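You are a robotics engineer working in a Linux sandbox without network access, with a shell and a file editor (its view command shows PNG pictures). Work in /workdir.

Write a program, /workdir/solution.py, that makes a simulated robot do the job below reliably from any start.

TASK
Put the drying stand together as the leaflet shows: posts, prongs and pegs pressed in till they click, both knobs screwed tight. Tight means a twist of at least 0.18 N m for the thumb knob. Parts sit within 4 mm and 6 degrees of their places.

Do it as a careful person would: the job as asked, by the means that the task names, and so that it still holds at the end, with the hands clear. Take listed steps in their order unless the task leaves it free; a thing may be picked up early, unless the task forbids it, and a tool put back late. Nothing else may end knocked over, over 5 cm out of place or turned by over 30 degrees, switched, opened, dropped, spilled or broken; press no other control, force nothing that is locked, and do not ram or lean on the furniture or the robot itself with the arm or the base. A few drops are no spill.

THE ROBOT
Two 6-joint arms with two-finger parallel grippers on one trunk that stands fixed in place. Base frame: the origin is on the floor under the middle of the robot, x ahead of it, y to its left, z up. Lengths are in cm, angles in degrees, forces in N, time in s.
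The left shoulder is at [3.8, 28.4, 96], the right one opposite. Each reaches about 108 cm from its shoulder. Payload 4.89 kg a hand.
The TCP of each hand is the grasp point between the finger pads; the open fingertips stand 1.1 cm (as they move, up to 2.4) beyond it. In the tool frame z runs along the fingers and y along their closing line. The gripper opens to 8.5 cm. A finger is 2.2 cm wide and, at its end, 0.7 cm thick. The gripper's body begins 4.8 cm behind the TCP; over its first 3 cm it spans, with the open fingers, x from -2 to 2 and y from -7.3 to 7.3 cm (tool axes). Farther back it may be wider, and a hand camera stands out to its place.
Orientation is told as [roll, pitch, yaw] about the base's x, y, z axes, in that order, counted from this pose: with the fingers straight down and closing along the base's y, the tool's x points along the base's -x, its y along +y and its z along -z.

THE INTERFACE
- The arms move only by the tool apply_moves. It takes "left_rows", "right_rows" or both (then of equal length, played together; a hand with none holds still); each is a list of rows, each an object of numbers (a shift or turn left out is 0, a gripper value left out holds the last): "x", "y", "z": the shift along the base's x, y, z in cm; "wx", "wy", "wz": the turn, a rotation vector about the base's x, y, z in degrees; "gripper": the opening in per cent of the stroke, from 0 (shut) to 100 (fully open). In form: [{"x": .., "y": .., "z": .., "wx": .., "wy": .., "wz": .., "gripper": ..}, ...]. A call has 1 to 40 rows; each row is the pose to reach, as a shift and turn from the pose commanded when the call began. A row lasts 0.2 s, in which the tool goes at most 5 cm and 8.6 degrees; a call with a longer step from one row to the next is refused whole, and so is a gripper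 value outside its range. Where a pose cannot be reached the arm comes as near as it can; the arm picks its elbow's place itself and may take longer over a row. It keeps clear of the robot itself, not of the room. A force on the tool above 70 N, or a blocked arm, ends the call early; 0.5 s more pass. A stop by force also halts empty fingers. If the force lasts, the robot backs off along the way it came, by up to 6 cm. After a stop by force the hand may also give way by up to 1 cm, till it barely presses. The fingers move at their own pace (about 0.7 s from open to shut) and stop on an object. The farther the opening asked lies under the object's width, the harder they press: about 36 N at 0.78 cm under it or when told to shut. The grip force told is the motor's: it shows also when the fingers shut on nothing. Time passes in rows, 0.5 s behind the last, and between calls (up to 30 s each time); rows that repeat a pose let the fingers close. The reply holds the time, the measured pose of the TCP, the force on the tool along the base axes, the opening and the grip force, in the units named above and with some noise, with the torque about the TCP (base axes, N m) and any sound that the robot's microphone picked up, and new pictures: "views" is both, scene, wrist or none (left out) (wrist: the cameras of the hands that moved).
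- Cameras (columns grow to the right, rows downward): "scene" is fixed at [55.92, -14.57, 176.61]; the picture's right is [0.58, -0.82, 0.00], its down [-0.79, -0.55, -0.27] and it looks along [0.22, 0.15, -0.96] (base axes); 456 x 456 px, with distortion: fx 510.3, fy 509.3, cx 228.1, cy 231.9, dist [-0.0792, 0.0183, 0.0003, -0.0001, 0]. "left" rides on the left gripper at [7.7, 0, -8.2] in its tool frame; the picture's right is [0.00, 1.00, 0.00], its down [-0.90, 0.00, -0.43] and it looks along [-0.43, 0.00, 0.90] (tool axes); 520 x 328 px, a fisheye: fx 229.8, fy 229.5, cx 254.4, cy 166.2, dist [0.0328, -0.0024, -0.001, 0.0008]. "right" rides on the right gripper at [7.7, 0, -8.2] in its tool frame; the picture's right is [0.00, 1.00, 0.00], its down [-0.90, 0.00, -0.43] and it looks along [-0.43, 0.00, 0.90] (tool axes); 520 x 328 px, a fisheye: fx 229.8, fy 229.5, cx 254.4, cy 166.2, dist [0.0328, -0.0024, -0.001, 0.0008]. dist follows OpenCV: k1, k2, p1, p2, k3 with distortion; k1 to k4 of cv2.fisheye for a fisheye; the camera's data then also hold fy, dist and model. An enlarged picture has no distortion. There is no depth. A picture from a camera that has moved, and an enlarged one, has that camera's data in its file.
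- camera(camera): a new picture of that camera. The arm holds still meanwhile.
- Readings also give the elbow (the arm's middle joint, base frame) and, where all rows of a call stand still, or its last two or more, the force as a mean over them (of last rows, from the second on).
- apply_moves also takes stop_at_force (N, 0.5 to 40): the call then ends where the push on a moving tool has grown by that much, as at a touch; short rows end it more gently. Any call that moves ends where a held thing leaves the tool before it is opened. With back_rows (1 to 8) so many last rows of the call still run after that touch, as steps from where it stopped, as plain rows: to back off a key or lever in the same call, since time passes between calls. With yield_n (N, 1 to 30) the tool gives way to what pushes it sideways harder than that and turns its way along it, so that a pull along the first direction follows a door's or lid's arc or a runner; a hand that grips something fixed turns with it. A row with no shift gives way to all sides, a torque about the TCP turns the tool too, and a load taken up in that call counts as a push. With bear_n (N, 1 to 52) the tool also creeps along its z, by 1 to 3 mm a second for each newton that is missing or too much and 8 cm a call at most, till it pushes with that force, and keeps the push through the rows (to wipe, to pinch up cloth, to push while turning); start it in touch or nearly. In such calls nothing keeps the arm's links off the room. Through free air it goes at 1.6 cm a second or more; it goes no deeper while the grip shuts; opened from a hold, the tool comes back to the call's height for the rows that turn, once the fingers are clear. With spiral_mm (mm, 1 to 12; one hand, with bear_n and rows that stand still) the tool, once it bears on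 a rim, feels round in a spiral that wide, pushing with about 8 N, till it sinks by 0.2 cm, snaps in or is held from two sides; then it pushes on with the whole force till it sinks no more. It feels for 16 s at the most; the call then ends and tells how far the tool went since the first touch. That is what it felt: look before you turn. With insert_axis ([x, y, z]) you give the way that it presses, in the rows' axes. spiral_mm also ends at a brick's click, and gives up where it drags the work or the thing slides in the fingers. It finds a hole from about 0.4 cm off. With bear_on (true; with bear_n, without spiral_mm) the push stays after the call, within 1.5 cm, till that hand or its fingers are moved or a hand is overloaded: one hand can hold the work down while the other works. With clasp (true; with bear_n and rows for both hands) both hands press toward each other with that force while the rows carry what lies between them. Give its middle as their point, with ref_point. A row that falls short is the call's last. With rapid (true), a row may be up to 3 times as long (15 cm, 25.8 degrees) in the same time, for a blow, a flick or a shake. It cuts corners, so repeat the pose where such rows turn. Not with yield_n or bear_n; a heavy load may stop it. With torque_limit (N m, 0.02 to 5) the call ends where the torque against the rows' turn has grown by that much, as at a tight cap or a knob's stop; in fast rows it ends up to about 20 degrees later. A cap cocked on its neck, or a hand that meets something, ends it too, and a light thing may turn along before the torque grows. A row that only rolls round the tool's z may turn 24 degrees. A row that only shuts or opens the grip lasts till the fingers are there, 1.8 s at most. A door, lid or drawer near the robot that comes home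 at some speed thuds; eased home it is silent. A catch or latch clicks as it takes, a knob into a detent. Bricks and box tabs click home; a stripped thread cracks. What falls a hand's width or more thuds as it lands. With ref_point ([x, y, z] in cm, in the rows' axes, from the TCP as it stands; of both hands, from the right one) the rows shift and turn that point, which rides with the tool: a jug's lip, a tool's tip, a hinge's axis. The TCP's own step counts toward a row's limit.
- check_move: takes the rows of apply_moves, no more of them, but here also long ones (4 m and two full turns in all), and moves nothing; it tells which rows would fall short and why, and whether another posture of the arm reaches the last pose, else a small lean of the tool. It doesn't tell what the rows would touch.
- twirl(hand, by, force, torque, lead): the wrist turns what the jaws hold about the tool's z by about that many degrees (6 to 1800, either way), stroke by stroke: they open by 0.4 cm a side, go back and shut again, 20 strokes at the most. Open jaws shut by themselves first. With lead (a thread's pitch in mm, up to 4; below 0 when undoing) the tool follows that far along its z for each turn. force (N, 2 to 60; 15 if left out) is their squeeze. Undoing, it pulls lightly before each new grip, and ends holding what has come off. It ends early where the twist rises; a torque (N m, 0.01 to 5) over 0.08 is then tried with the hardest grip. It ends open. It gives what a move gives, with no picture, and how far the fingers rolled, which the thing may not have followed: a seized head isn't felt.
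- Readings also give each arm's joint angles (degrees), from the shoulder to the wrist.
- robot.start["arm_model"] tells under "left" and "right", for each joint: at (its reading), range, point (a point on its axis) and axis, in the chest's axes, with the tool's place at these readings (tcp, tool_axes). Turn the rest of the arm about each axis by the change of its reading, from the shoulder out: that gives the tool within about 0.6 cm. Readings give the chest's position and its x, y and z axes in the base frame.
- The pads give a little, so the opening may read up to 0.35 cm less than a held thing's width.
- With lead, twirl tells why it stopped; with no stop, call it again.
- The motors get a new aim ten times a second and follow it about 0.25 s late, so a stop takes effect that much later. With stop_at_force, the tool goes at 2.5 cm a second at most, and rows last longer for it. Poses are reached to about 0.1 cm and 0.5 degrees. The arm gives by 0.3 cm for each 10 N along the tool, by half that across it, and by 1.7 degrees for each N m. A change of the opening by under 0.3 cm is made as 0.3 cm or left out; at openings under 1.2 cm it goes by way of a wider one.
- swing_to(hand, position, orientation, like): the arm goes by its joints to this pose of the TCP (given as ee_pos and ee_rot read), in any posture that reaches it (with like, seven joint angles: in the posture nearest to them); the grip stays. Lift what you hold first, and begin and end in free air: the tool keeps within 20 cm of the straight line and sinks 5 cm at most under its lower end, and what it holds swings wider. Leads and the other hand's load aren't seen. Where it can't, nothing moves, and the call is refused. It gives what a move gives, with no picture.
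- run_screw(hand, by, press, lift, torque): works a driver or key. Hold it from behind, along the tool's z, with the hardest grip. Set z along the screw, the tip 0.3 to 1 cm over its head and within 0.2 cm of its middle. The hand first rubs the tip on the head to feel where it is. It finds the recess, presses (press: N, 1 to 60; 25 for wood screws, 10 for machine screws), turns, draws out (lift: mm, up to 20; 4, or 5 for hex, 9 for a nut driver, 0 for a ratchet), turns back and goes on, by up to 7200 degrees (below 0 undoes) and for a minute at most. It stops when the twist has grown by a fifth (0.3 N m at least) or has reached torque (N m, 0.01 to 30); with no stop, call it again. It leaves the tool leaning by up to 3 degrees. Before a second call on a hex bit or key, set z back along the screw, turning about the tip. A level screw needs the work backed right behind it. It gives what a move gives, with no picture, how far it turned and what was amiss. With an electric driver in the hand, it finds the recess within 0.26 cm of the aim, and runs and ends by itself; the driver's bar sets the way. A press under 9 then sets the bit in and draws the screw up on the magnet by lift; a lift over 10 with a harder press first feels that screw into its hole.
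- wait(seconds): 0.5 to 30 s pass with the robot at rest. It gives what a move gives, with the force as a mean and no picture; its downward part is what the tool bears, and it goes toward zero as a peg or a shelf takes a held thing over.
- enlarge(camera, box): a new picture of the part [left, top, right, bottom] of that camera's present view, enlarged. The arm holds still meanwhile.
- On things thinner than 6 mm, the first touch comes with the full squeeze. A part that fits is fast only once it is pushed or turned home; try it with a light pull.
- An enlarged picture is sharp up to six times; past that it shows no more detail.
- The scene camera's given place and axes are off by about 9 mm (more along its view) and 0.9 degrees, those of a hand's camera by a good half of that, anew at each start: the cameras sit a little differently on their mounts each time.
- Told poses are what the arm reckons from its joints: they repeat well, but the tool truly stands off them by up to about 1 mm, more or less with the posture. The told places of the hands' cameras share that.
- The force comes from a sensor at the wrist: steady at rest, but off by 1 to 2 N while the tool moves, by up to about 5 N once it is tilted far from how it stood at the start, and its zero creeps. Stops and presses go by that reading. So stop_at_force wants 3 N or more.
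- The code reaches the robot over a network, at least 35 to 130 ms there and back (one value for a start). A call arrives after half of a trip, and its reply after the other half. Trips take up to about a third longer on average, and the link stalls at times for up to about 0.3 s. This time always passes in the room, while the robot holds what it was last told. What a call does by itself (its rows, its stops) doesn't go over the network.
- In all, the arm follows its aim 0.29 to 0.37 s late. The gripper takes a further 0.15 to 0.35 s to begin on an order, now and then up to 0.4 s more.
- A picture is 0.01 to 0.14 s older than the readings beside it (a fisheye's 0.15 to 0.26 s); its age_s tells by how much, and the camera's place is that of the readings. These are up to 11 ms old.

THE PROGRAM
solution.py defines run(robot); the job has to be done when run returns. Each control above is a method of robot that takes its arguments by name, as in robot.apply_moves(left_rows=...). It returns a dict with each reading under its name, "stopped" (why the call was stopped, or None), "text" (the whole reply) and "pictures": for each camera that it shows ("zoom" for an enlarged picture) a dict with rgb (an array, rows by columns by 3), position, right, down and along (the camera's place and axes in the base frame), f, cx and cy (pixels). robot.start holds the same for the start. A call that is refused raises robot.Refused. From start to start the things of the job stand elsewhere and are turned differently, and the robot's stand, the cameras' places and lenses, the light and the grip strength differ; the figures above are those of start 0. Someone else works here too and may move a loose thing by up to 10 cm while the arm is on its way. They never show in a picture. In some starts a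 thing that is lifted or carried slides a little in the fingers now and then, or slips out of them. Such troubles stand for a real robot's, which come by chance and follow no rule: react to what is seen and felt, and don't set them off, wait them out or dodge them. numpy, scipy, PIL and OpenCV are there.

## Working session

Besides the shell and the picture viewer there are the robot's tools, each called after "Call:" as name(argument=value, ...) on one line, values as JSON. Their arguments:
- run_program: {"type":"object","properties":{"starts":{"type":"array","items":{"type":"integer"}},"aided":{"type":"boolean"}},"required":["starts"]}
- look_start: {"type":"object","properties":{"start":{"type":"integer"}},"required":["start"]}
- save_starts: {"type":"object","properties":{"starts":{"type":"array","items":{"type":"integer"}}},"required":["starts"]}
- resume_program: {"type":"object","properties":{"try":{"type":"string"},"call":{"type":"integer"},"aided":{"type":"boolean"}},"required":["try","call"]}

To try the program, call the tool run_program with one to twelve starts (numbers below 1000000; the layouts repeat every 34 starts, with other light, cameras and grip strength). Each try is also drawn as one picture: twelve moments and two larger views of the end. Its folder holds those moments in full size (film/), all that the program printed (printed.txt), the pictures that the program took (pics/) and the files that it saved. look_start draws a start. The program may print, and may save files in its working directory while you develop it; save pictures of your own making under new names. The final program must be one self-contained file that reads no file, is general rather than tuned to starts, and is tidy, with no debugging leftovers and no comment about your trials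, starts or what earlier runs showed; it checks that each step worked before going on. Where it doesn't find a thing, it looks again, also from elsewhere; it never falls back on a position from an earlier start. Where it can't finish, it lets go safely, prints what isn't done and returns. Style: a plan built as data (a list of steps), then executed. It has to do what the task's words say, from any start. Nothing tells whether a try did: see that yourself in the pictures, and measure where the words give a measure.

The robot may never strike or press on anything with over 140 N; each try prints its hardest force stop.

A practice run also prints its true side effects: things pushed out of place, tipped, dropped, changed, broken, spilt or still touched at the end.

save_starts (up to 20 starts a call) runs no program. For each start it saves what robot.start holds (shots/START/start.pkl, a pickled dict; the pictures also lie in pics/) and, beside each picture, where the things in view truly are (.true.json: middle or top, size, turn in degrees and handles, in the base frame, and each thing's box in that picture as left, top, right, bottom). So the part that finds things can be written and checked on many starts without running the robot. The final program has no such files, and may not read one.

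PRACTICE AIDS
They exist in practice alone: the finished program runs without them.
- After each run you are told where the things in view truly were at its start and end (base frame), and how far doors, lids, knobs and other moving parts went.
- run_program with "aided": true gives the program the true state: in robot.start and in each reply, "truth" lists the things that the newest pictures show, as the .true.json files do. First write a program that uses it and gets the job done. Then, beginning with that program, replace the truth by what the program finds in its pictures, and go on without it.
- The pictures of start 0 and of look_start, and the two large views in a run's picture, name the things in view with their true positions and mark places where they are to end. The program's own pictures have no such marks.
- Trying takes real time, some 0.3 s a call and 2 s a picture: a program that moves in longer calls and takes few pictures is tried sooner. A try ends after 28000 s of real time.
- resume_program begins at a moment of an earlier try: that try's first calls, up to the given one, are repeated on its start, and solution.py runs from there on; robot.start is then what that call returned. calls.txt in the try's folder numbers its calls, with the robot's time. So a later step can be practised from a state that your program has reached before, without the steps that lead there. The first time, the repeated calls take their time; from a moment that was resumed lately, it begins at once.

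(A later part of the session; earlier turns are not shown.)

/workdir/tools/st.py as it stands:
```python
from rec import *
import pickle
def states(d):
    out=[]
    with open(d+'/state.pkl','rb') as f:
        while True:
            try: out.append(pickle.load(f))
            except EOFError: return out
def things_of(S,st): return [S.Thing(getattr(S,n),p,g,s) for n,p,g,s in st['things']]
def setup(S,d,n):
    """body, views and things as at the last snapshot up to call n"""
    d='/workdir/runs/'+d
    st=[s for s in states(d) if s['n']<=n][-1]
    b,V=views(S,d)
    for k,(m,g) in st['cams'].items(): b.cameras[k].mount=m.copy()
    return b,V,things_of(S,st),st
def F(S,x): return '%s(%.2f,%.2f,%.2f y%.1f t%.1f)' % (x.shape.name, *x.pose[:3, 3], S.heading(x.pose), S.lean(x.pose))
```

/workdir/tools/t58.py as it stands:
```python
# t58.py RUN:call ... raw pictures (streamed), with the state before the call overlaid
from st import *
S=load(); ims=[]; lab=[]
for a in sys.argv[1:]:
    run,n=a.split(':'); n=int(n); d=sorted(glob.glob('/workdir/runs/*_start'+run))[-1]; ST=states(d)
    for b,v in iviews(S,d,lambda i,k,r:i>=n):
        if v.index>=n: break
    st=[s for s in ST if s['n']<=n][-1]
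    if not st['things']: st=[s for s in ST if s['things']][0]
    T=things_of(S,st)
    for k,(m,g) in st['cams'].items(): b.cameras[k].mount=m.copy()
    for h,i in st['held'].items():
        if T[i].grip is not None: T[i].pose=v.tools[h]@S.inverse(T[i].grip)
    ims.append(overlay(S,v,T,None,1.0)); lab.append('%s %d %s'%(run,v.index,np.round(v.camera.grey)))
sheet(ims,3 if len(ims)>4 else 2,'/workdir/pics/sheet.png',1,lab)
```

Call:
run_program(starts=[204,205,206,208,210,211,213,217,218,219,224,227], aided=true)

```text
start 204: the program ran to its end; ended at 1149 s after 503 calls; force stops 0; side effects: none; picture: runs/027_start204/film.png
truly, at the start (base frame, cm): drying stand base middle [81.4, 21.4, 76.1], turned -91.0 degrees; cloth rail middle [76.2, -16.5, 76.4], turned -90.0 degrees; chopstick holder middle [82.3, -2.0, 79.2], turned 1.0 degrees; wooden post middle [87.7, -4.0, 84.3], turned -90.0 degrees; thumb knob middle [70.6, -14.8, 75.0], turned -93.0 degrees; wooden post middle [87.7, -9.0, 84.3], turned -90.0 degrees; thumb knob middle [80.2, -14.7, 75.8], turned 178.0 degrees; bottle prong middle [87.7, -14.0, 82.6], turned 180.0 degrees; bottle prong middle [87.7, -19.0, 82.6], turned 180.0 degrees; glass peg middle [87.7, -24.0, 79.8], turned 180.0 degrees; glass peg middle [87.7, -29.0, 79.8], turned 180.0 degrees; parts board middle [82.5, -16.5, 75.3], turned -90.0 degrees
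truly, at the end (base frame, cm): drying stand base middle [81.5, 21.4, 76.1], turned -90.0 degrees; cloth rail middle [86.2, 21.2, 92.4], turned -91.0 degrees; chopstick holder middle [78.4, 8.2, 81.8], turned 15.0 degrees; wooden post middle [86.0, 9.3, 84.3], turned 180.0 degrees; thumb knob middle [86.0, 9.3, 94.0], turned 73.0 degrees; wooden post middle [86.2, 33.3, 84.3], turned -90.0 degrees; thumb knob middle [86.2, 33.3, 94.0], turned -53.0 degrees; bottle prong middle [78.6, 35.2, 83.4], turned -141.0 degrees; bottle prong middle [78.6, 28.4, 83.4], turned -150.0 degrees; glass peg middle [78.4, 14.8, 80.6], turned -151.0 degrees; glass peg middle [78.5, 21.6, 80.6], turned -170.0 degrees
The drying stand is put together.
[] wall 2220 cpu 70

start 205: the program ran to its end; ended at 387 s after 130 calls; force stops 0; side effects: none; picture: runs/027_start205/film.png
truly, at the start (base frame, cm): drying stand base middle [81.2, 21.5, 76.1], turned -89.0 degrees; cloth rail middle [76.2, -16.5, 76.4], turned -90.0 degrees; chopstick holder middle [81.3, -6.5, 79.2], turned 180.0 degrees; wooden post middle [87.7, -4.0, 84.3], turned -90.0 degrees; thumb knob middle [81.7, -16.2, 75.8], turned -160.0 degrees; wooden post middle [87.7, -9.0, 84.3], turned -90.0 degrees; thumb knob middle [65.6, -12.8, 75.0], turned 133.0 degrees; bottle prong middle [87.7, -14.0, 82.6], turned 180.0 degrees; bottle prong middle [87.7, -19.0, 82.6], turned 180.0 degrees; glass peg middle [87.7, -24.0, 79.8], turned 180.0 degrees; glass peg middle [87.7, -29.0, 79.8], turned 180.0 degrees
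truly, at the end (base frame, cm): drying stand base middle [81.2, 21.5, 76.1], turned -89.0 degrees; cloth rail middle [76.2, -16.5, 76.4], turned -90.0 degrees; chopstick holder middle [81.3, -6.5, 79.2], turned 180.0 degrees; wooden post middle [85.9, 9.5, 84.3], turned -179.0 degrees; thumb knob middle [81.7, -16.2, 75.8], turned -160.0 degrees; wooden post middle [87.7, -9.0, 84.3], turned -90.0 degrees; thumb knob middle [65.6, -12.8, 75.0], turned 133.0 degrees; bottle prong middle [87.7, -14.0, 82.6], turned 180.0 degrees; bottle prong middle [87.7, -19.0, 82.6], turned 180.0 degrees; glass peg middle [87.7, -24.0, 79.8], turned 180.0 degrees; glass peg middle [87.7, -29.0, 79.8], turned 180.0 degrees
Not done: post 2, rail, knob 1, knob 2, prong 1, prong 2, peg 1, peg 2, holder (the leaflet is not where it was).
['233:the leaflet is not where it was', '255:the leaflet is not where it was', '275:the leaflet is not where it was', '296:the leaflet is not where it was', '317:the leaflet is not where it was', '338:the leaflet is not where it was', '358:the leaflet is not where it was', '380:the leaflet is not where it was'] wall 687 cpu 121

start 206: the program ran to its end; ended at 1163 s after 533 calls; force stops 0; side effects: none; picture: runs/027_start206/film.png
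truly, at the start (base frame, cm): drying stand base middle [80.6, 18.6, 76.1], turned 7.0 degrees; cloth rail middle [76.2, -16.5, 76.4], turned -90.0 degrees; chopstick holder middle [81.3, -6.5, 79.2], turned 180.0 degrees; wooden post middle [87.7, -4.0, 84.3], turned -90.0 degrees; thumb knob middle [69.7, -17.3, 75.0], turned 67.0 degrees; wooden post middle [87.7, -9.0, 84.3], turned -90.0 degrees; thumb knob middle [82.9, -17.0, 75.8], turned 115.0 degrees; bottle prong middle [87.7, -14.0, 82.6], turned 180.0 degrees; bottle prong middle [87.7, -19.0, 82.6], turned 180.0 degrees; glass peg middle [87.7, -24.0, 79.8], turned 180.0 degrees; glass peg middle [87.7, -29.0, 79.8], turned 180.0 degrees; parts board middle [82.5, -16.5, 75.3], turned -90.0 degrees
truly, at the end (base frame, cm): drying stand base middle [80.3, 18.8, 76.1], turned 8.0 degrees; cloth rail middle [79.8, 23.4, 92.4], turned 7.0 degrees; chopstick holder middle [93.7, 17.6, 81.8], turned -105.0 degrees; wooden post middle [91.6, 25.0, 84.3], turned 8.0 degrees; thumb knob middle [91.6, 25.0, 94.0], turned 161.0 degrees; wooden post middle [67.8, 21.7, 84.3], turned -82.0 degrees; thumb knob middle [67.8, 21.7, 94.0], turned -102.0 degrees; bottle prong middle [73.8, 14.9, 83.4], turned -152.0 degrees; bottle prong middle [67.1, 13.9, 83.4], turned -162.0 degrees; glass peg middle [87.3, 16.7, 80.6], turned -152.0 degrees; glass peg middle [80.5, 15.8, 80.7], turned -92.0 degrees
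The drying stand is put together.
['301:the knob is not where it was'] wall 2218 cpu 71

start 208: the program ran to its end; ended at 1138 s after 518 calls; force stops 0; side effects: none; picture: runs/027_start208/film.png
truly, at the start (base frame, cm): drying stand base middle [76.3, 39.6, 76.1], turned 103.0 degrees; cloth rail middle [70.9, -11.6, 74.6], turned -98.0 degrees; chopstick holder middle [74.9, 10.4, 79.2], turned -78.0 degrees; wooden post middle [87.7, 11.0, 84.3], turned -90.0 degrees; thumb knob middle [78.1, -11.5, 75.8], turned -165.0 degrees; wooden post middle [87.7, 6.0, 84.3], turned -90.0 degrees; thumb knob middle [83.2, -1.6, 75.8], turned 143.0 degrees; bottle prong middle [87.7, 1.0, 82.6], turned 180.0 degrees; bottle prong middle [87.7, -4.0, 82.6], turned 180.0 degrees; glass peg middle [87.7, -9.0, 79.8], turned 180.0 degrees; glass peg middle [87.7, -14.0, 79.8], turned 180.0 degrees; parts board middle [82.5, -1.5, 75.3], turned -90.0 degrees
truly, at the end (base frame, cm): drying stand base middle [76.1, 39.5, 76.1], turned 103.0 degrees; cloth rail middle [71.6, 38.5, 92.4], turned 103.0 degrees; chopstick holder middle [76.0, 53.1, 81.8], turned -159.0 degrees; wooden post middle [74.3, 26.8, 84.3], turned -77.0 degrees; thumb knob middle [74.3, 26.8, 94.0], turned 18.0 degrees; wooden post middle [68.9, 50.2, 84.3], turned 13.0 degrees; thumb knob middle [68.9, 50.2, 94.0], turned -61.0 degrees; bottle prong middle [82.1, 26.8, 83.4], turned 93.0 degrees; bottle prong middle [80.6, 33.4, 83.4], turned -147.0 degrees; glass peg middle [79.0, 40.0, 80.7], turned 93.0 degrees; glass peg middle [77.5, 46.6, 80.7], turned -27.0 degrees
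The drying stand is put together.
[] wall 2128 cpu 74

start 210: the program ran to its end; ended at 1212 s after 533 calls; force stops 0; side effects: none; picture: runs/027_start210/film.png
truly, at the start (base frame, cm): drying stand base middle [81.6, 27.0, 76.1], turned 3.0 degrees; cloth rail middle [76.2, -11.5, 76.4], turned -90.0 degrees; chopstick holder middle [81.3, -1.5, 79.2], turned 180.0 degrees; wooden post middle [87.7, 1.0, 84.3], turned -90.0 degrees; thumb knob middle [71.3, -18.9, 75.0], turned 46.0 degrees; wooden post middle [87.7, -4.0, 84.3], turned -90.0 degrees; thumb knob middle [80.3, -13.6, 75.8], turned -105.0 degrees; bottle prong middle [87.7, -9.0, 82.6], turned 180.0 degrees; bottle prong middle [87.7, -14.0, 82.6], turned 180.0 degrees; glass peg middle [87.7, -19.0, 79.8], turned 180.0 degrees; glass peg middle [87.7, -24.0, 79.8], turned 180.0 degrees
truly, at the end (base frame, cm): drying stand base middle [81.4, 27.1, 76.1], turned 3.0 degrees; cloth rail middle [81.3, 31.8, 92.4], turned 3.0 degrees; chopstick holder middle [94.7, 24.7, 81.8], turned -117.0 degrees; wooden post middle [93.2, 32.3, 84.3], turned 3.0 degrees; thumb knob middle [69.2, 31.1, 94.0], turned -161.0 degrees; wooden post middle [69.2, 31.1, 84.3], turned -87.0 degrees; thumb knob middle [93.2, 32.3, 94.0], turned -17.0 degrees; bottle prong middle [67.8, 23.4, 83.4], turned -157.0 degrees; bottle prong middle [74.6, 23.8, 83.4], turned -157.0 degrees; glass peg middle [81.4, 24.1, 80.6], turned -57.0 degrees; glass peg middle [88.2, 24.4, 80.6], turned -147.0 degrees
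The drying stand is put together.
[] wall 2308 cpu 69

start 211: the program ran to its end; ended at 1431 s after 501 calls; force stops 0; side effects: none; picture: runs/027_start211/film.png
truly, at the start (base frame, cm): drying stand base middle [79.9, 13.9, 76.1], turned -176.0 degrees; cloth rail middle [76.2, -21.5, 76.4], turned -90.0 degrees; chopstick holder middle [81.3, -11.5, 79.2], turned 180.0 degrees; wooden post middle [87.7, -9.0, 84.3], turned -90.0 degrees; thumb knob middle [64.4, -22.9, 75.0], turned -5.0 degrees; wooden post middle [87.7, -14.0, 84.3], turned -90.0 degrees; thumb knob middle [81.7, -33.5, 75.8], turned 180.0 degrees; bottle prong middle [87.7, -19.0, 82.6], turned 180.0 degrees; bottle prong middle [87.7, -24.0, 82.6], turned 180.0 degrees; glass peg middle [87.7, -29.0, 79.8], turned 180.0 degrees; glass peg middle [87.7, -34.0, 79.8], turned 180.0 degrees; parts board middle [82.5, -21.5, 75.3], turned -90.0 degrees
truly, at the end (base frame, cm): drying stand base middle [79.8, 13.5, 76.1], turned -177.0 degrees; cloth rail middle [79.9, 8.8, 92.4], turned -178.0 degrees; chopstick holder middle [81.3, -11.4, 79.2], turned -180.0 degrees; wooden post middle [68.0, 8.4, 84.3], turned -177.0 degrees; thumb knob middle [68.0, 8.4, 94.0], turned 153.0 degrees; wooden post middle [92.0, 9.4, 84.3], turned -88.0 degrees; thumb knob middle [80.9, -12.2, 76.2], turned -52.0 degrees; bottle prong middle [87.7, -19.0, 82.6], turned -180.0 degrees; bottle prong middle [87.7, -24.0, 82.6], turned -180.0 degrees; glass peg middle [87.7, -29.0, 79.8], turned -180.0 degrees; glass peg middle [87.7, -34.0, 79.8], turned -180.0 degrees
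Not done: knob 2, prong 1, prong 2, peg 1, peg 2, holder (the knob is not where it was).
['303:the part has slipped out of the fingers', '659:no way to take the knob to its place', '810:no way to take the knob to its place', '882:no way to take the knob to its place', '1010:no way to take the knob to its place', '1088:no way to take the knob to its place', '1151:no way to take the knob to its place', '1232:no way to take the knob to its place'] wall 2433 cpu 389

start 213: the program ran to its end; ended at 1137 s after 501 calls; force stops 0; side effects: none; picture: runs/027_start213/film.png
truly, at the start (base frame, cm): drying stand base middle [77.1, 26.5, 76.1], turned -82.0 degrees; cloth rail middle [70.8, -15.4, 75.1], turned 103.0 degrees; chopstick holder middle [81.3, -1.5, 79.2], turned 180.0 degrees; wooden post middle [87.7, 1.0, 84.3], turned -90.0 degrees; thumb knob middle [79.6, -14.4, 75.8], turned -17.0 degrees; wooden post middle [87.7, -4.0, 84.3], turned -90.0 degrees; thumb knob middle [82.5, -8.0, 75.8], turned 98.0 degrees; bottle prong middle [87.7, -9.0, 82.6], turned 180.0 degrees; bottle prong middle [87.7, -14.0, 82.6], turned 180.0 degrees; glass peg middle [87.7, -19.0, 79.8], turned 180.0 degrees; glass peg middle [87.7, -24.0, 79.8], turned 180.0 degrees
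truly, at the end (base frame, cm): drying stand base middle [77.2, 26.6, 76.1], turned -82.0 degrees; cloth rail middle [81.8, 27.1, 92.4], turned 98.0 degrees; chopstick holder middle [76.0, 13.2, 81.8], turned -175.0 degrees; wooden post middle [83.4, 15.4, 84.3], turned 8.0 degrees; thumb knob middle [83.4, 15.4, 94.0], turned 117.0 degrees; wooden post middle [80.0, 39.1, 84.3], turned -82.0 degrees; thumb knob middle [80.0, 39.1, 94.0], turned 53.0 degrees; bottle prong middle [72.3, 39.8, 83.4], turned -152.0 degrees; bottle prong middle [73.2, 33.1, 83.4], turned -142.0 degrees; glass peg middle [75.1, 19.6, 80.7], turned -152.0 degrees; glass peg middle [74.1, 26.4, 80.7], turned -162.0 degrees
The drying stand is put together.
['277:the rail has caught on one side'] wall 2196 cpu 68

start 217: the program ran to its end; ended at 1165 s after 516 calls; force stops 0; side effects: none; picture: runs/027_start217/film.png
truly, at the start (base frame, cm): drying stand base middle [76.1, 28.9, 76.1], turned -94.0 degrees; cloth rail middle [71.9, -13.9, 75.1], turned -86.0 degrees; chopstick holder middle [81.3, -1.5, 79.2], turned 180.0 degrees; wooden post middle [87.7, 1.0, 84.3], turned -90.0 degrees; thumb knob middle [82.5, -7.3, 75.8], turned -77.0 degrees; wooden post middle [87.7, -4.0, 84.3], turned -90.0 degrees; thumb knob middle [80.8, -21.8, 75.8], turned -153.0 degrees; bottle prong middle [87.7, -9.0, 82.6], turned 180.0 degrees; bottle prong middle [87.7, -14.0, 82.6], turned 180.0 degrees; glass peg middle [87.7, -19.0, 79.8], turned 180.0 degrees; glass peg middle [87.7, -24.0, 79.8], turned 180.0 degrees; parts board middle [82.5, -11.5, 75.3], turned -90.0 degrees; tea towel middle [99.6, 53.2, 75.7], its own corners [[103.4, 66.0, 74.1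], [100.6, 56.7, 74.1], [88.6, 44.0, 74.1], [109.9, 47.6, 74.1]], 30% lying open; yellow t-shirt middle [98.5, -40.8, 77.2], its own corners (two of the hem, then the upper outer ends) [[97.9, -32.9, 74.1], [98.8, -40.2, 74.1], [88.6, -45.7, 74.1], [106.1, -35.4, 74.1]], the middle of its top edge [96.1, -49.2, 74.5], 20% lying open
truly, at the end (base frame, cm): drying stand base middle [76.1, 28.9, 76.1], turned -93.0 degrees; cloth rail middle [80.6, 28.5, 92.4], turned -94.0 degrees; chopstick holder middle [72.3, 16.0, 81.8], turned -173.0 degrees; wooden post middle [80.0, 16.7, 84.3], turned -3.0 degrees; thumb knob middle [81.4, 40.6, 94.0], turned -141.0 degrees; wooden post middle [81.4, 40.6, 84.3], turned -93.0 degrees; thumb knob middle [80.0, 16.7, 94.0], turned -39.0 degrees; bottle prong middle [73.9, 42.9, 83.4], turned -144.0 degrees; bottle prong middle [73.5, 36.1, 83.4], turned -144.0 degrees; glass peg middle [72.7, 22.5, 80.7], turned -154.0 degrees; glass peg middle [73.1, 29.3, 80.7], turned -154.0 degrees
The drying stand is put together.
[] wall 2221 cpu 78

start 218: the program ran to its end; ended at 1101 s after 473 calls; force stops 0; side effects: none; picture: runs/027_start218/film.png
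truly, at the start (base frame, cm): drying stand base middle [75.3, 34.5, 76.1], turned -69.0 degrees; cloth rail middle [76.2, -1.5, 76.4], turned -90.0 degrees; chopstick holder middle [81.3, 8.5, 79.2], turned 180.0 degrees; wooden post middle [87.7, 11.0, 84.3], turned -90.0 degrees; thumb knob middle [68.9, 0.7, 75.0], turned -92.0 degrees; wooden post middle [87.7, 6.0, 84.3], turned -90.0 degrees; thumb knob middle [81.7, -13.5, 75.8], turned 180.0 degrees; bottle prong middle [87.7, 1.0, 82.6], turned 180.0 degrees; bottle prong middle [87.7, -4.0, 82.6], turned 180.0 degrees; glass peg middle [87.7, -9.0, 79.8], turned 180.0 degrees; glass peg middle [87.7, -14.0, 79.8], turned 180.0 degrees; yellow t-shirt middle [98.5, -30.8, 77.2], its own corners (two of the hem, then the upper outer ends) [[97.9, -22.9, 74.1], [98.8, -30.2, 74.1], [88.6, -35.7, 74.1], [106.1, -25.4, 74.1]], the middle of its top edge [96.1, -39.2, 74.5], 20% lying open; parts board middle [82.5, -1.5, 75.3], turned -90.0 degrees
truly, at the end (base frame, cm): drying stand base middle [75.5, 34.5, 76.1], turned -69.0 degrees; cloth rail middle [79.9, 36.1, 92.4], turned 111.0 degrees; chopstick holder middle [77.3, 21.2, 81.8], turned -170.0 degrees; wooden post middle [84.0, 24.9, 84.3], turned 21.0 degrees; thumb knob middle [84.0, 24.9, 94.0], turned 74.0 degrees; wooden post middle [75.6, 47.4, 84.3], turned -69.0 degrees; thumb knob middle [75.6, 47.4, 94.0], turned 18.0 degrees; bottle prong middle [67.8, 46.4, 83.4], turned -139.0 degrees; bottle prong middle [70.2, 40.0, 83.4], turned -149.0 degrees; glass peg middle [75.0, 27.3, 80.7], turned -159.0 degrees; glass peg middle [72.6, 33.6, 80.6], turned -149.0 degrees
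The drying stand is put together.
[] wall 2090 cpu 67

start 219: the program ran to its end; ended at 1530 s after 588 calls; force stops 0; side effects: none; picture: runs/027_start219/film.png
truly, at the start (base frame, cm): drying stand base middle [87.6, 14.0, 76.1], turned -94.0 degrees; cloth rail middle [81.2, -21.5, 76.4], turned -90.0 degrees; chopstick holder middle [86.3, -11.5, 79.2], turned 180.0 degrees; wooden post middle [92.7, -9.0, 84.3], turned -90.0 degrees; thumb knob middle [73.8, -29.4, 75.0], turned -75.0 degrees; wooden post middle [92.7, -14.0, 84.3], turned -90.0 degrees; thumb knob middle [88.2, -17.9, 75.8], turned -18.0 degrees; bottle prong middle [92.7, -19.0, 82.6], turned 180.0 degrees; bottle prong middle [92.7, -24.0, 82.6], turned 180.0 degrees; glass peg middle [92.7, -29.0, 79.8], turned 180.0 degrees; glass peg middle [92.7, -34.0, 79.8], turned 180.0 degrees; parts board middle [87.5, -21.5, 75.3], turned -90.0 degrees
truly, at the end (base frame, cm): drying stand base middle [87.6, 13.9, 76.1], turned -94.0 degrees; cloth rail middle [92.3, 13.6, 92.4], turned -94.0 degrees; chopstick holder middle [86.5, -11.6, 79.2], turned -179.0 degrees; wooden post middle [93.0, 25.6, 84.3], turned -94.0 degrees; thumb knob middle [91.4, 1.6, 94.0], turned -11.0 degrees; wooden post middle [91.4, 1.6, 84.3], turned 177.0 degrees; thumb knob middle [89.8, -31.7, 75.8], turned 87.0 degrees; bottle prong middle [93.0, -19.1, 82.6], turned -179.0 degrees; bottle prong middle [93.1, -24.1, 82.6], turned -179.0 degrees; glass peg middle [93.2, -29.1, 79.8], turned -179.0 degrees; glass peg middle [93.3, -34.1, 79.8], turned -179.0 degrees
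Not done: knob 2, prong 1, prong 2, peg 1, peg 2, holder (the knob is not where it was).
['853:the knob is not where it was', '985:no way to take the knob to its place', '1086:no way to take the knob to its place', '1222:no way to take the knob to its place', '1380:the knob is not where it was', '1415:no way to take the knob to its place', '1466:the prong is not where it was', '1524:the knob is not where it was'] wall 2598 cpu 303

start 224: the program ran to its end; ended at 1415 s after 658 calls; force stops 0; side effects: none; picture: runs/027_start224/film.png
truly, at the start (base frame, cm): drying stand base middle [83.4, 23.4, 76.1], turned -89.0 degrees; cloth rail middle [76.2, -11.5, 76.4], turned -90.0 degrees; chopstick holder middle [81.3, -1.5, 79.2], turned 180.0 degrees; wooden post middle [87.7, 1.0, 84.3], turned -90.0 degrees; thumb knob middle [69.2, -13.7, 75.0], turned 20.0 degrees; wooden post middle [87.7, -4.0, 84.3], turned -90.0 degrees; thumb knob middle [81.0, -7.5, 75.8], turned 104.0 degrees; bottle prong middle [87.7, -9.0, 82.6], turned 180.0 degrees; bottle prong middle [87.7, -14.0, 82.6], turned 180.0 degrees; glass peg middle [87.7, -19.0, 79.8], turned 180.0 degrees; glass peg middle [87.7, -24.0, 79.8], turned 180.0 degrees; parts board middle [82.5, -11.5, 75.3], turned -90.0 degrees; yellow t-shirt middle [98.5, -40.8, 77.2], its own corners (two of the hem, then the upper outer ends) [[97.9, -32.9, 74.1], [98.8, -40.2, 74.1], [88.6, -45.7, 74.1], [106.1, -35.4, 74.1]], the middle of its top edge [96.1, -49.2, 74.5], 20% lying open
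truly, at the end (base frame, cm): drying stand base middle [83.4, 23.5, 76.1], turned -89.0 degrees; cloth rail middle [88.0, 23.6, 92.4], turned -88.0 degrees; chopstick holder middle [80.7, 10.4, 81.8], turned -168.0 degrees; wooden post middle [88.2, 11.7, 84.3], turned 1.0 degrees; thumb knob middle [88.2, 11.7, 94.0], turned 87.0 degrees; wooden post middle [87.6, 35.6, 84.3], turned -88.0 degrees; thumb knob middle [87.6, 35.6, 94.0], turned -28.0 degrees; bottle prong middle [80.0, 37.3, 83.4], turned -149.0 degrees; bottle prong middle [80.2, 30.5, 83.4], turned -149.0 degrees; glass peg middle [80.5, 16.9, 80.6], turned -158.0 degrees; glass peg middle [80.4, 23.7, 80.7], turned -158.0 degrees
The drying stand is put together.
['1336:the holder does not go in'] wall 2667 cpu 70

start 227: the program ran to its end; ended at 1082 s after 493 calls; force stops 0; side effects: none; picture: runs/027_start227/film.png
truly, at the start (base frame, cm): drying stand base middle [81.0, 23.4, 76.1], turned -85.0 degrees; cloth rail middle [70.0, -9.9, 75.0], turned 103.0 degrees; chopstick holder middle [81.3, -1.5, 79.2], turned 180.0 degrees; wooden post middle [87.7, 1.0, 84.3], turned -90.0 degrees; thumb knob middle [79.9, -13.1, 75.8], turned -15.0 degrees; wooden post middle [87.7, -4.0, 84.3], turned -90.0 degrees; thumb knob middle [71.4, -27.8, 75.0], turned 6.0 degrees; bottle prong middle [87.7, -9.0, 82.6], turned 180.0 degrees; bottle prong middle [87.7, -14.0, 82.6], turned 180.0 degrees; glass peg middle [87.7, -19.0, 79.8], turned 180.0 degrees; glass peg middle [87.7, -24.0, 79.8], turned 180.0 degrees; parts board middle [82.5, -11.5, 75.3], turned -90.0 degrees
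truly, at the end (base frame, cm): drying stand base middle [81.0, 23.4, 76.1], turned -85.0 degrees; cloth rail middle [85.7, 23.7, 92.4], turned 95.0 degrees; chopstick holder middle [79.1, 10.1, 81.8], turned -171.0 degrees; wooden post middle [86.6, 11.8, 84.3], turned 5.0 degrees; thumb knob middle [86.6, 11.8, 94.0], turned 63.0 degrees; wooden post middle [84.6, 35.7, 84.3], turned -86.0 degrees; thumb knob middle [84.6, 35.8, 94.0], turned 140.0 degrees; bottle prong middle [76.9, 36.9, 83.4], turned -155.0 degrees; bottle prong middle [77.5, 30.1, 83.4], turned -146.0 degrees; glass peg middle [78.6, 16.6, 80.6], turned -155.0 degrees; glass peg middle [78.0, 23.4, 80.7], turned -166.0 degrees
The drying stand is put together.
[] wall 2049 cpu 69
```

```bash
cd /workdir/tools; grep -v " plan \| more \| board " ../runs/027_start205/log.txt | cut -c1-170 | sed -n '1,4p;18,48p'; python t58.py 205:3 205:78 205:80 205:84
```

```text
2 t4 == post 1
5 t9  review []
22 t50 found base(81.10,21.51,74.00 y-89.5 t0.0) T[81.2, 21.5, 76.1] z74.0 y-89 t0 q 0.70 1
22 t50   scene [0.28 0.19 -0.84 -0.08 0.12 -0.71] [0.89]
65 t188   load a [0.85 0.92 0.65] dfoot [0.07 -0.04 -0.08] rot [-0.05 -0.03 0.03] post(87.59,-3.78,78.10 y89.9 t0.2) T[87.7, -4.0, 87.5] z78.0 y-90 t0 gap 1.79
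68 t193   load a [0.85 0.86 0.86] dfoot [0.12 0.10 -0.08] rot [-0.03 0.88 0.14] post(85.70,9.44,79.83 y0.4 t1.2) T[85.6, 9.5, 89.1] z79.6 y-179 t1 gap 1.79
71 t198   lined q [0.87 0.62] base(81.06,21.49,74.00 y-89.4 t0.0) sweep 0.00 turn [-0.12 -0.32 0.18]
74 t208   down 4.00 -> 0.40 lat [0.02 0.01] F [-0.05 -0.47 1.18]
78 t213 !! snap None
82 t220   sits post(85.70,9.56,74.89 y-89.4 t0.6) 0.97 T[85.9, 9.5, 84.3] z74.8 y-179 t0 base(81.09,21.52,74.00 y-89.4 t0.0) T[81.2, 21.5, 76.1] z74.0 y-89 t0
82 t220 == post 2
86 t234   gone? leaflet 0.11
86 t234 TROUBLE the leaflet is not where it was
86 t234 == post 2
92 t255   gone? leaflet 0.07
92 t255 TROUBLE the leaflet is not where it was
92 t255 == post 2
98 t276   gone? leaflet 0.19
98 t276 TROUBLE the leaflet is not where it was
98 t276 == post 2
104 t297   gone? leaflet 0.04
104 t297 TROUBLE the leaflet is not where it was
104 t297 == post 2
110 t317   gone? leaflet 0.06
110 t317 TROUBLE the leaflet is not where it was
110 t317 == post 2
116 t338   gone? leaflet 0.12
116 t338 TROUBLE the leaflet is not where it was
116 t338 == post 2
122 t359   gone? leaflet 0.08
122 t359 TROUBLE the leaflet is not where it was
122 t359 == post 2
128 t381   gone? leaflet 0.07
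128 t381 TROUBLE the leaflet is not where it was
```

View /workdir/pics/sheet.png

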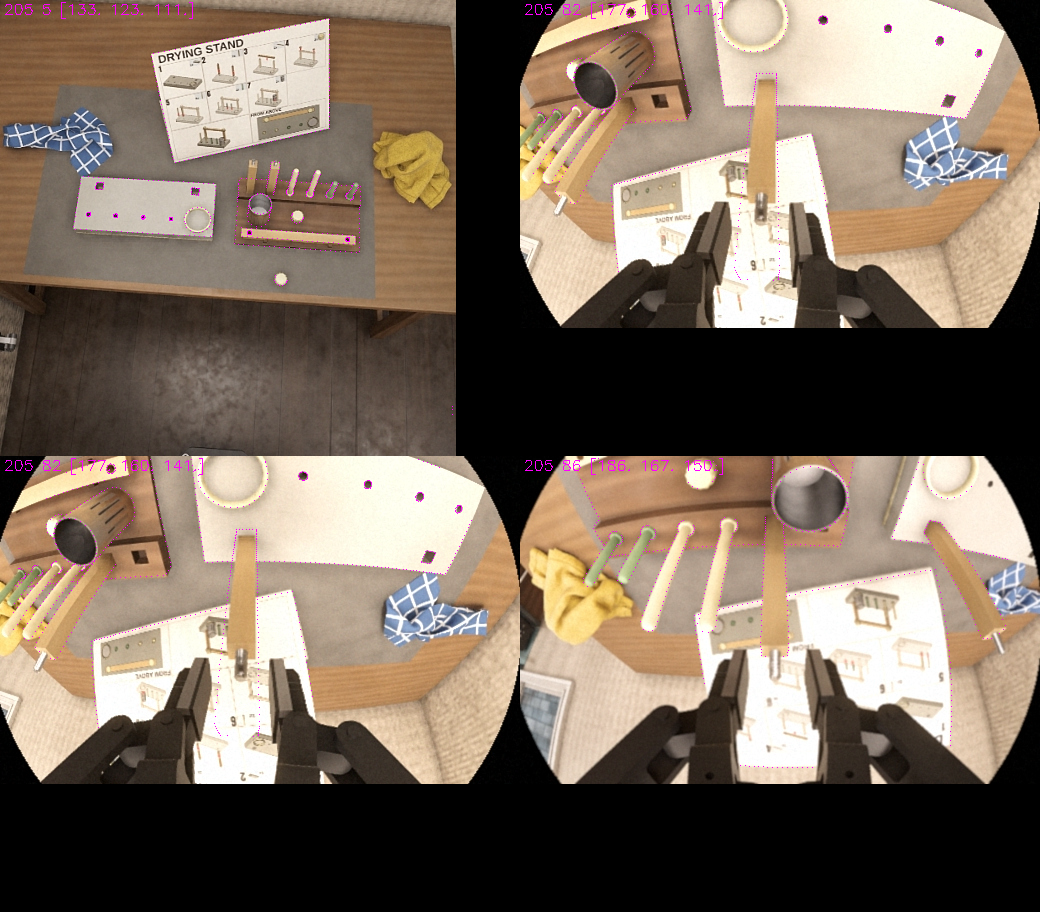

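```bash
cd /workdir/tools; sed -i 's/^_wrap(.plan_shove.*/&/' ../src/dev_rec.py; grep -v " plan knob None\| more \| board \|stroke\|review\|  scene\|== " ../runs/027_start219/log.txt | awk '$1>255' | sed 's/ sweep 0.00//; s/ base(.*//' | cut -c1-160 | head -75
```

```text
320 t809    tighten [79.00 False] idle -0.06
331 t829    tighten [11.00 True] idle -0.06
339 t841   sits knob(91.31,1.68,93.09 y-93.8 t0.3) 0.44 T[91.4, 1.6, 94.0] z93.0 y-11 t0
339 t841  plan knob [left 3.58 tilt 12.00 [-0.28 0.00 2.90]] 0.4s
339 t841  plan knob [right 3.80 tilt 46.00 [-1.23 0.00 2.79]] 0.0s
343 t853 TROUBLE the knob is not where it was
352 t871   sits None 0.11 None
358 t889  measure knob(91.94,24.71,78.94 y67.0 t90.0) -> [0.38 knob(92.19,25.14,77.63 y91.0 t117.6)]
364 t903  measure knob(92.25,-14.23,78.97 y55.7 t90.0) -> [0.34 knob(92.27,-17.80,79.23 y-83.3 t120.7)]
370 t918  measure knob(88.59,-18.32,74.83 y-0.0 t0.0) -> [0.43 knob(88.62,-18.80,76.26 y-161.5 t90.0)]
376 t946  measure knob(89.04,-17.73,76.22 y-69.7 t90.0) -> [0.44 knob(89.45,-18.47,76.26 y-115.5 t90.0)]
382 t959  measure knob(85.84,2.66,78.96 y-58.7 t90.0) -> [0.43 knob(84.75,-1.19,79.24 y-151.1 t128.9)]
391 t986  measure knob(91.99,24.70,78.95 y66.9 t90.0) -> [0.55 knob(92.08,25.19,77.64 y95.0 t107.3)]
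391 t986 found knob(89.45,-18.47,76.26 y-115.5 t90.0) T[88.2, -17.9, 75.8] z74.8 y-18 t0 q 0.44 1
391 t986  shove knob(89.45,-18.47,76.26 y-115.5 t90.0) None
391 t986 TROUBLE no way to take the knob to its place
400 t1015   sits None 0.08 None
406 t1034  measure knob(92.03,24.72,78.95 y67.0 t90.0) -> [0.18 knob(90.67,21.62,78.96 y-165.2 t90.0)]
412 t1047  measure knob(92.26,-14.22,78.97 y55.8 t90.0) -> [0.37 knob(90.09,-19.13,80.46 y120.9 t122.6)]
418 t1063  measure knob(88.59,-18.33,74.83 y-0.0 t0.0) -> [0.49 knob(88.15,-18.94,76.26 y-167.9 t90.0)]
424 t1086  measure knob(85.85,2.64,78.96 y-58.7 t90.0) -> [0.57 knob(85.88,0.99,77.38 y92.2 t37.4)]
424 t1086 found knob(85.88,0.99,77.38 y92.2 t37.4) T[91.4, 1.6, 94.0] z93.0 y-11 t0 q 0.57 1
424 t1086  shove knob(85.88,0.99,77.38 y92.2 t37.4) None
424 t1086 TROUBLE no way to take the knob to its place
433 t1108   sits None 0.09 None
439 t1128  measure knob(92.00,24.72,78.95 y66.9 t90.0) -> [0.26 knob(90.97,22.43,77.50 y9.3 t0.0)]
445 t1142  measure knob(92.27,-14.21,78.97 y55.8 t90.0) -> [0.39 knob(90.73,-18.16,79.21 y128.8 t124.9)]
451 t1157  measure knob(88.59,-18.32,74.83 y-0.0 t0.0) -> [0.43 knob(89.13,-17.74,76.26 y-80.9 t90.0)]
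457 t1183  measure knob(89.01,-17.69,76.22 y-69.7 t90.0) -> [0.42 knob(87.52,-16.86,76.26 y18.5 t90.0)]
463 t1196  measure knob(85.84,2.66,78.96 y-58.6 t90.0) -> [0.35 knob(85.12,0.23,79.85 y13.9 t149.6)]
472 t1222  measure knob(91.94,24.71,78.94 y67.0 t90.0) -> [0.19 knob(90.84,21.74,77.50 y-0.4 t0.0)]
472 t1222 found knob(89.13,-17.74,76.26 y-80.9 t90.0) T[88.2, -17.9, 75.8] z74.8 y-18 t0 q 0.43 1
472 t1222  shove knob(89.13,-17.74,76.26 y-80.9 t90.0) None
472 t1222 TROUBLE no way to take the knob to its place
481 t1249   sits None 0.09 None
487 t1267  measure knob(92.01,24.71,78.95 y66.9 t90.0) -> [0.18 knob(91.35,22.79,78.96 y-78.1 t90.0)]
493 t1281  measure knob(92.26,-14.22,78.97 y55.8 t90.0) -> [0.25 knob(90.38,-17.74,78.06 y106.4 t90.0)]
499 t1296  measure knob(88.59,-18.33,74.83 y-0.0 t0.0) -> [0.56 knob(87.71,-16.99,76.26 y8.3 t90.0)]
499 t1296 found knob(87.71,-16.99,76.26 y8.3 t90.0) T[88.2, -17.9, 75.8] z74.8 y-18 t0 q 0.56 1
499 t1296  shove knob(87.71,-16.99,76.26 y8.3 t90.0) [right 46.00 [-0.73 -24.49 0.00]]
510 t1340   gone? peg 0.35
516 t1351   sits None 0.12 None
524 t1372  measure knob(90.09,-32.24,74.87 y-0.0 t0.0) -> [0.55 knob(89.72,-31.69,76.12 y-16.0 t21.8)]
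524 t1372 found knob(89.72,-31.69,76.12 y-16.0 t21.8) T[89.8, -31.7, 75.8] z74.8 y87 t0 q 0.55 1
524 t1372  plan knob [left 3.59 tilt 12.00 [-0.28 0.00 2.90]] 0.4s
524 t1372  plan knob [right 1.90 tilt 31.00 [-0.81 0.00 2.95]] 0.3s
527 t1380 TROUBLE the knob is not where it was
530 t1386   gone? peg 0.34
536 t1397   sits None 0.10 None
543 t1416  measure knob(90.09,-32.24,74.87 y-0.0 t0.0) -> [0.57 knob(89.55,-31.88,75.36 y78.6 t0.9)]
543 t1416 found knob(89.55,-31.88,75.36 y78.6 t0.9) T[89.8, -31.7, 75.8] z74.8 y87 t0 q 0.57 1
543 t1416  shove knob(89.55,-31.88,75.36 y78.6 t0.9) None
543 t1416 TROUBLE no way to take the knob to its place
546 t1428   gone? peg 0.36
552 t1439   sits None 0.09 None
559 t1458  measure knob(90.09,-32.23,74.87 y-0.0 t0.0) -> [0.56 knob(89.56,-31.71,76.22 y-25.0 t20.9)]
559 t1458 found knob(89.56,-31.71,76.22 y-25.0 t20.9) T[89.8, -31.7, 75.8] z74.8 y87 t0 q 0.56 1
559 t1458  plan knob [left 3.59 tilt 12.00 [-0.28 0.00 2.90]] 0.4s
559 t1458  plan knob [right 1.92 tilt 22.00 [-0.55 0.00 2.96]] 0.3s
562 t1466   gone? prong 0.26
562 t1466   gone? prong 0.20
562 t1466 TROUBLE the prong is not where it was
569 t1480 found board(87.73,-21.74,74.00 y-89.3 t0.0) T[87.9, -21.7, 75.3] z74.0 y-89 t0 q 0.98 5
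576 t1497   sits None 0.07 None
583 t1516  measure knob(90.05,-32.26,74.86 y-0.0 t0.0) -> [0.66 knob(89.66,-31.91,75.25 y-19.1 t4.1)]
583 t1516 found knob(89.66,-31.91,75.25 y-19.1 t4.1) T[89.8, -31.7, 75.8] z74.8 y87 t0 q 0.66 1
583 t1516  plan knob [left 3.60 tilt 12.00 [-0.28 0.00 2.90]] 0.3s
583 t1516  plan knob [right 2.41 tilt 39.00 [-1.04 0.00 2.88]] 0.1s
586 t1524 TROUBLE the knob is not where it was
```

```bash
cd /workdir/tools; grep "measure knob\|found knob\|found holder" ../runs/027_start219/log.txt | head -5 | cut -c1-150; python t58.py 219:343 219:366 219:368 219:370 219:527 219:562
```

```text
82 t256 found holder(86.24,-11.47,74.80 y-12.9 t0.0) T[86.3, -11.5, 79.2] z74.8 y180 t0 q 0.63 1
89 t273  measure knob(73.76,-29.63,74.83 y0.0 t0.0) -> [0.60 knob(73.67,-29.53,74.00 y8.5 t0.0)]
89 t273 found knob(73.67,-29.53,74.00 y8.5 t0.0) T[73.8, -29.4, 75.0] z74.0 y-75 t0 q 0.60 1
95 t289  measure knob(88.60,-18.34,74.83 y-0.0 t0.0) -> [0.55 knob(88.08,-18.05,74.80 y-8.0 t0.0)]
95 t289 found knob(88.08,-18.05,74.80 y-8.0 t0.0) T[88.2, -17.9, 75.8] z74.8 y-18 t0 q 0.55 1
```

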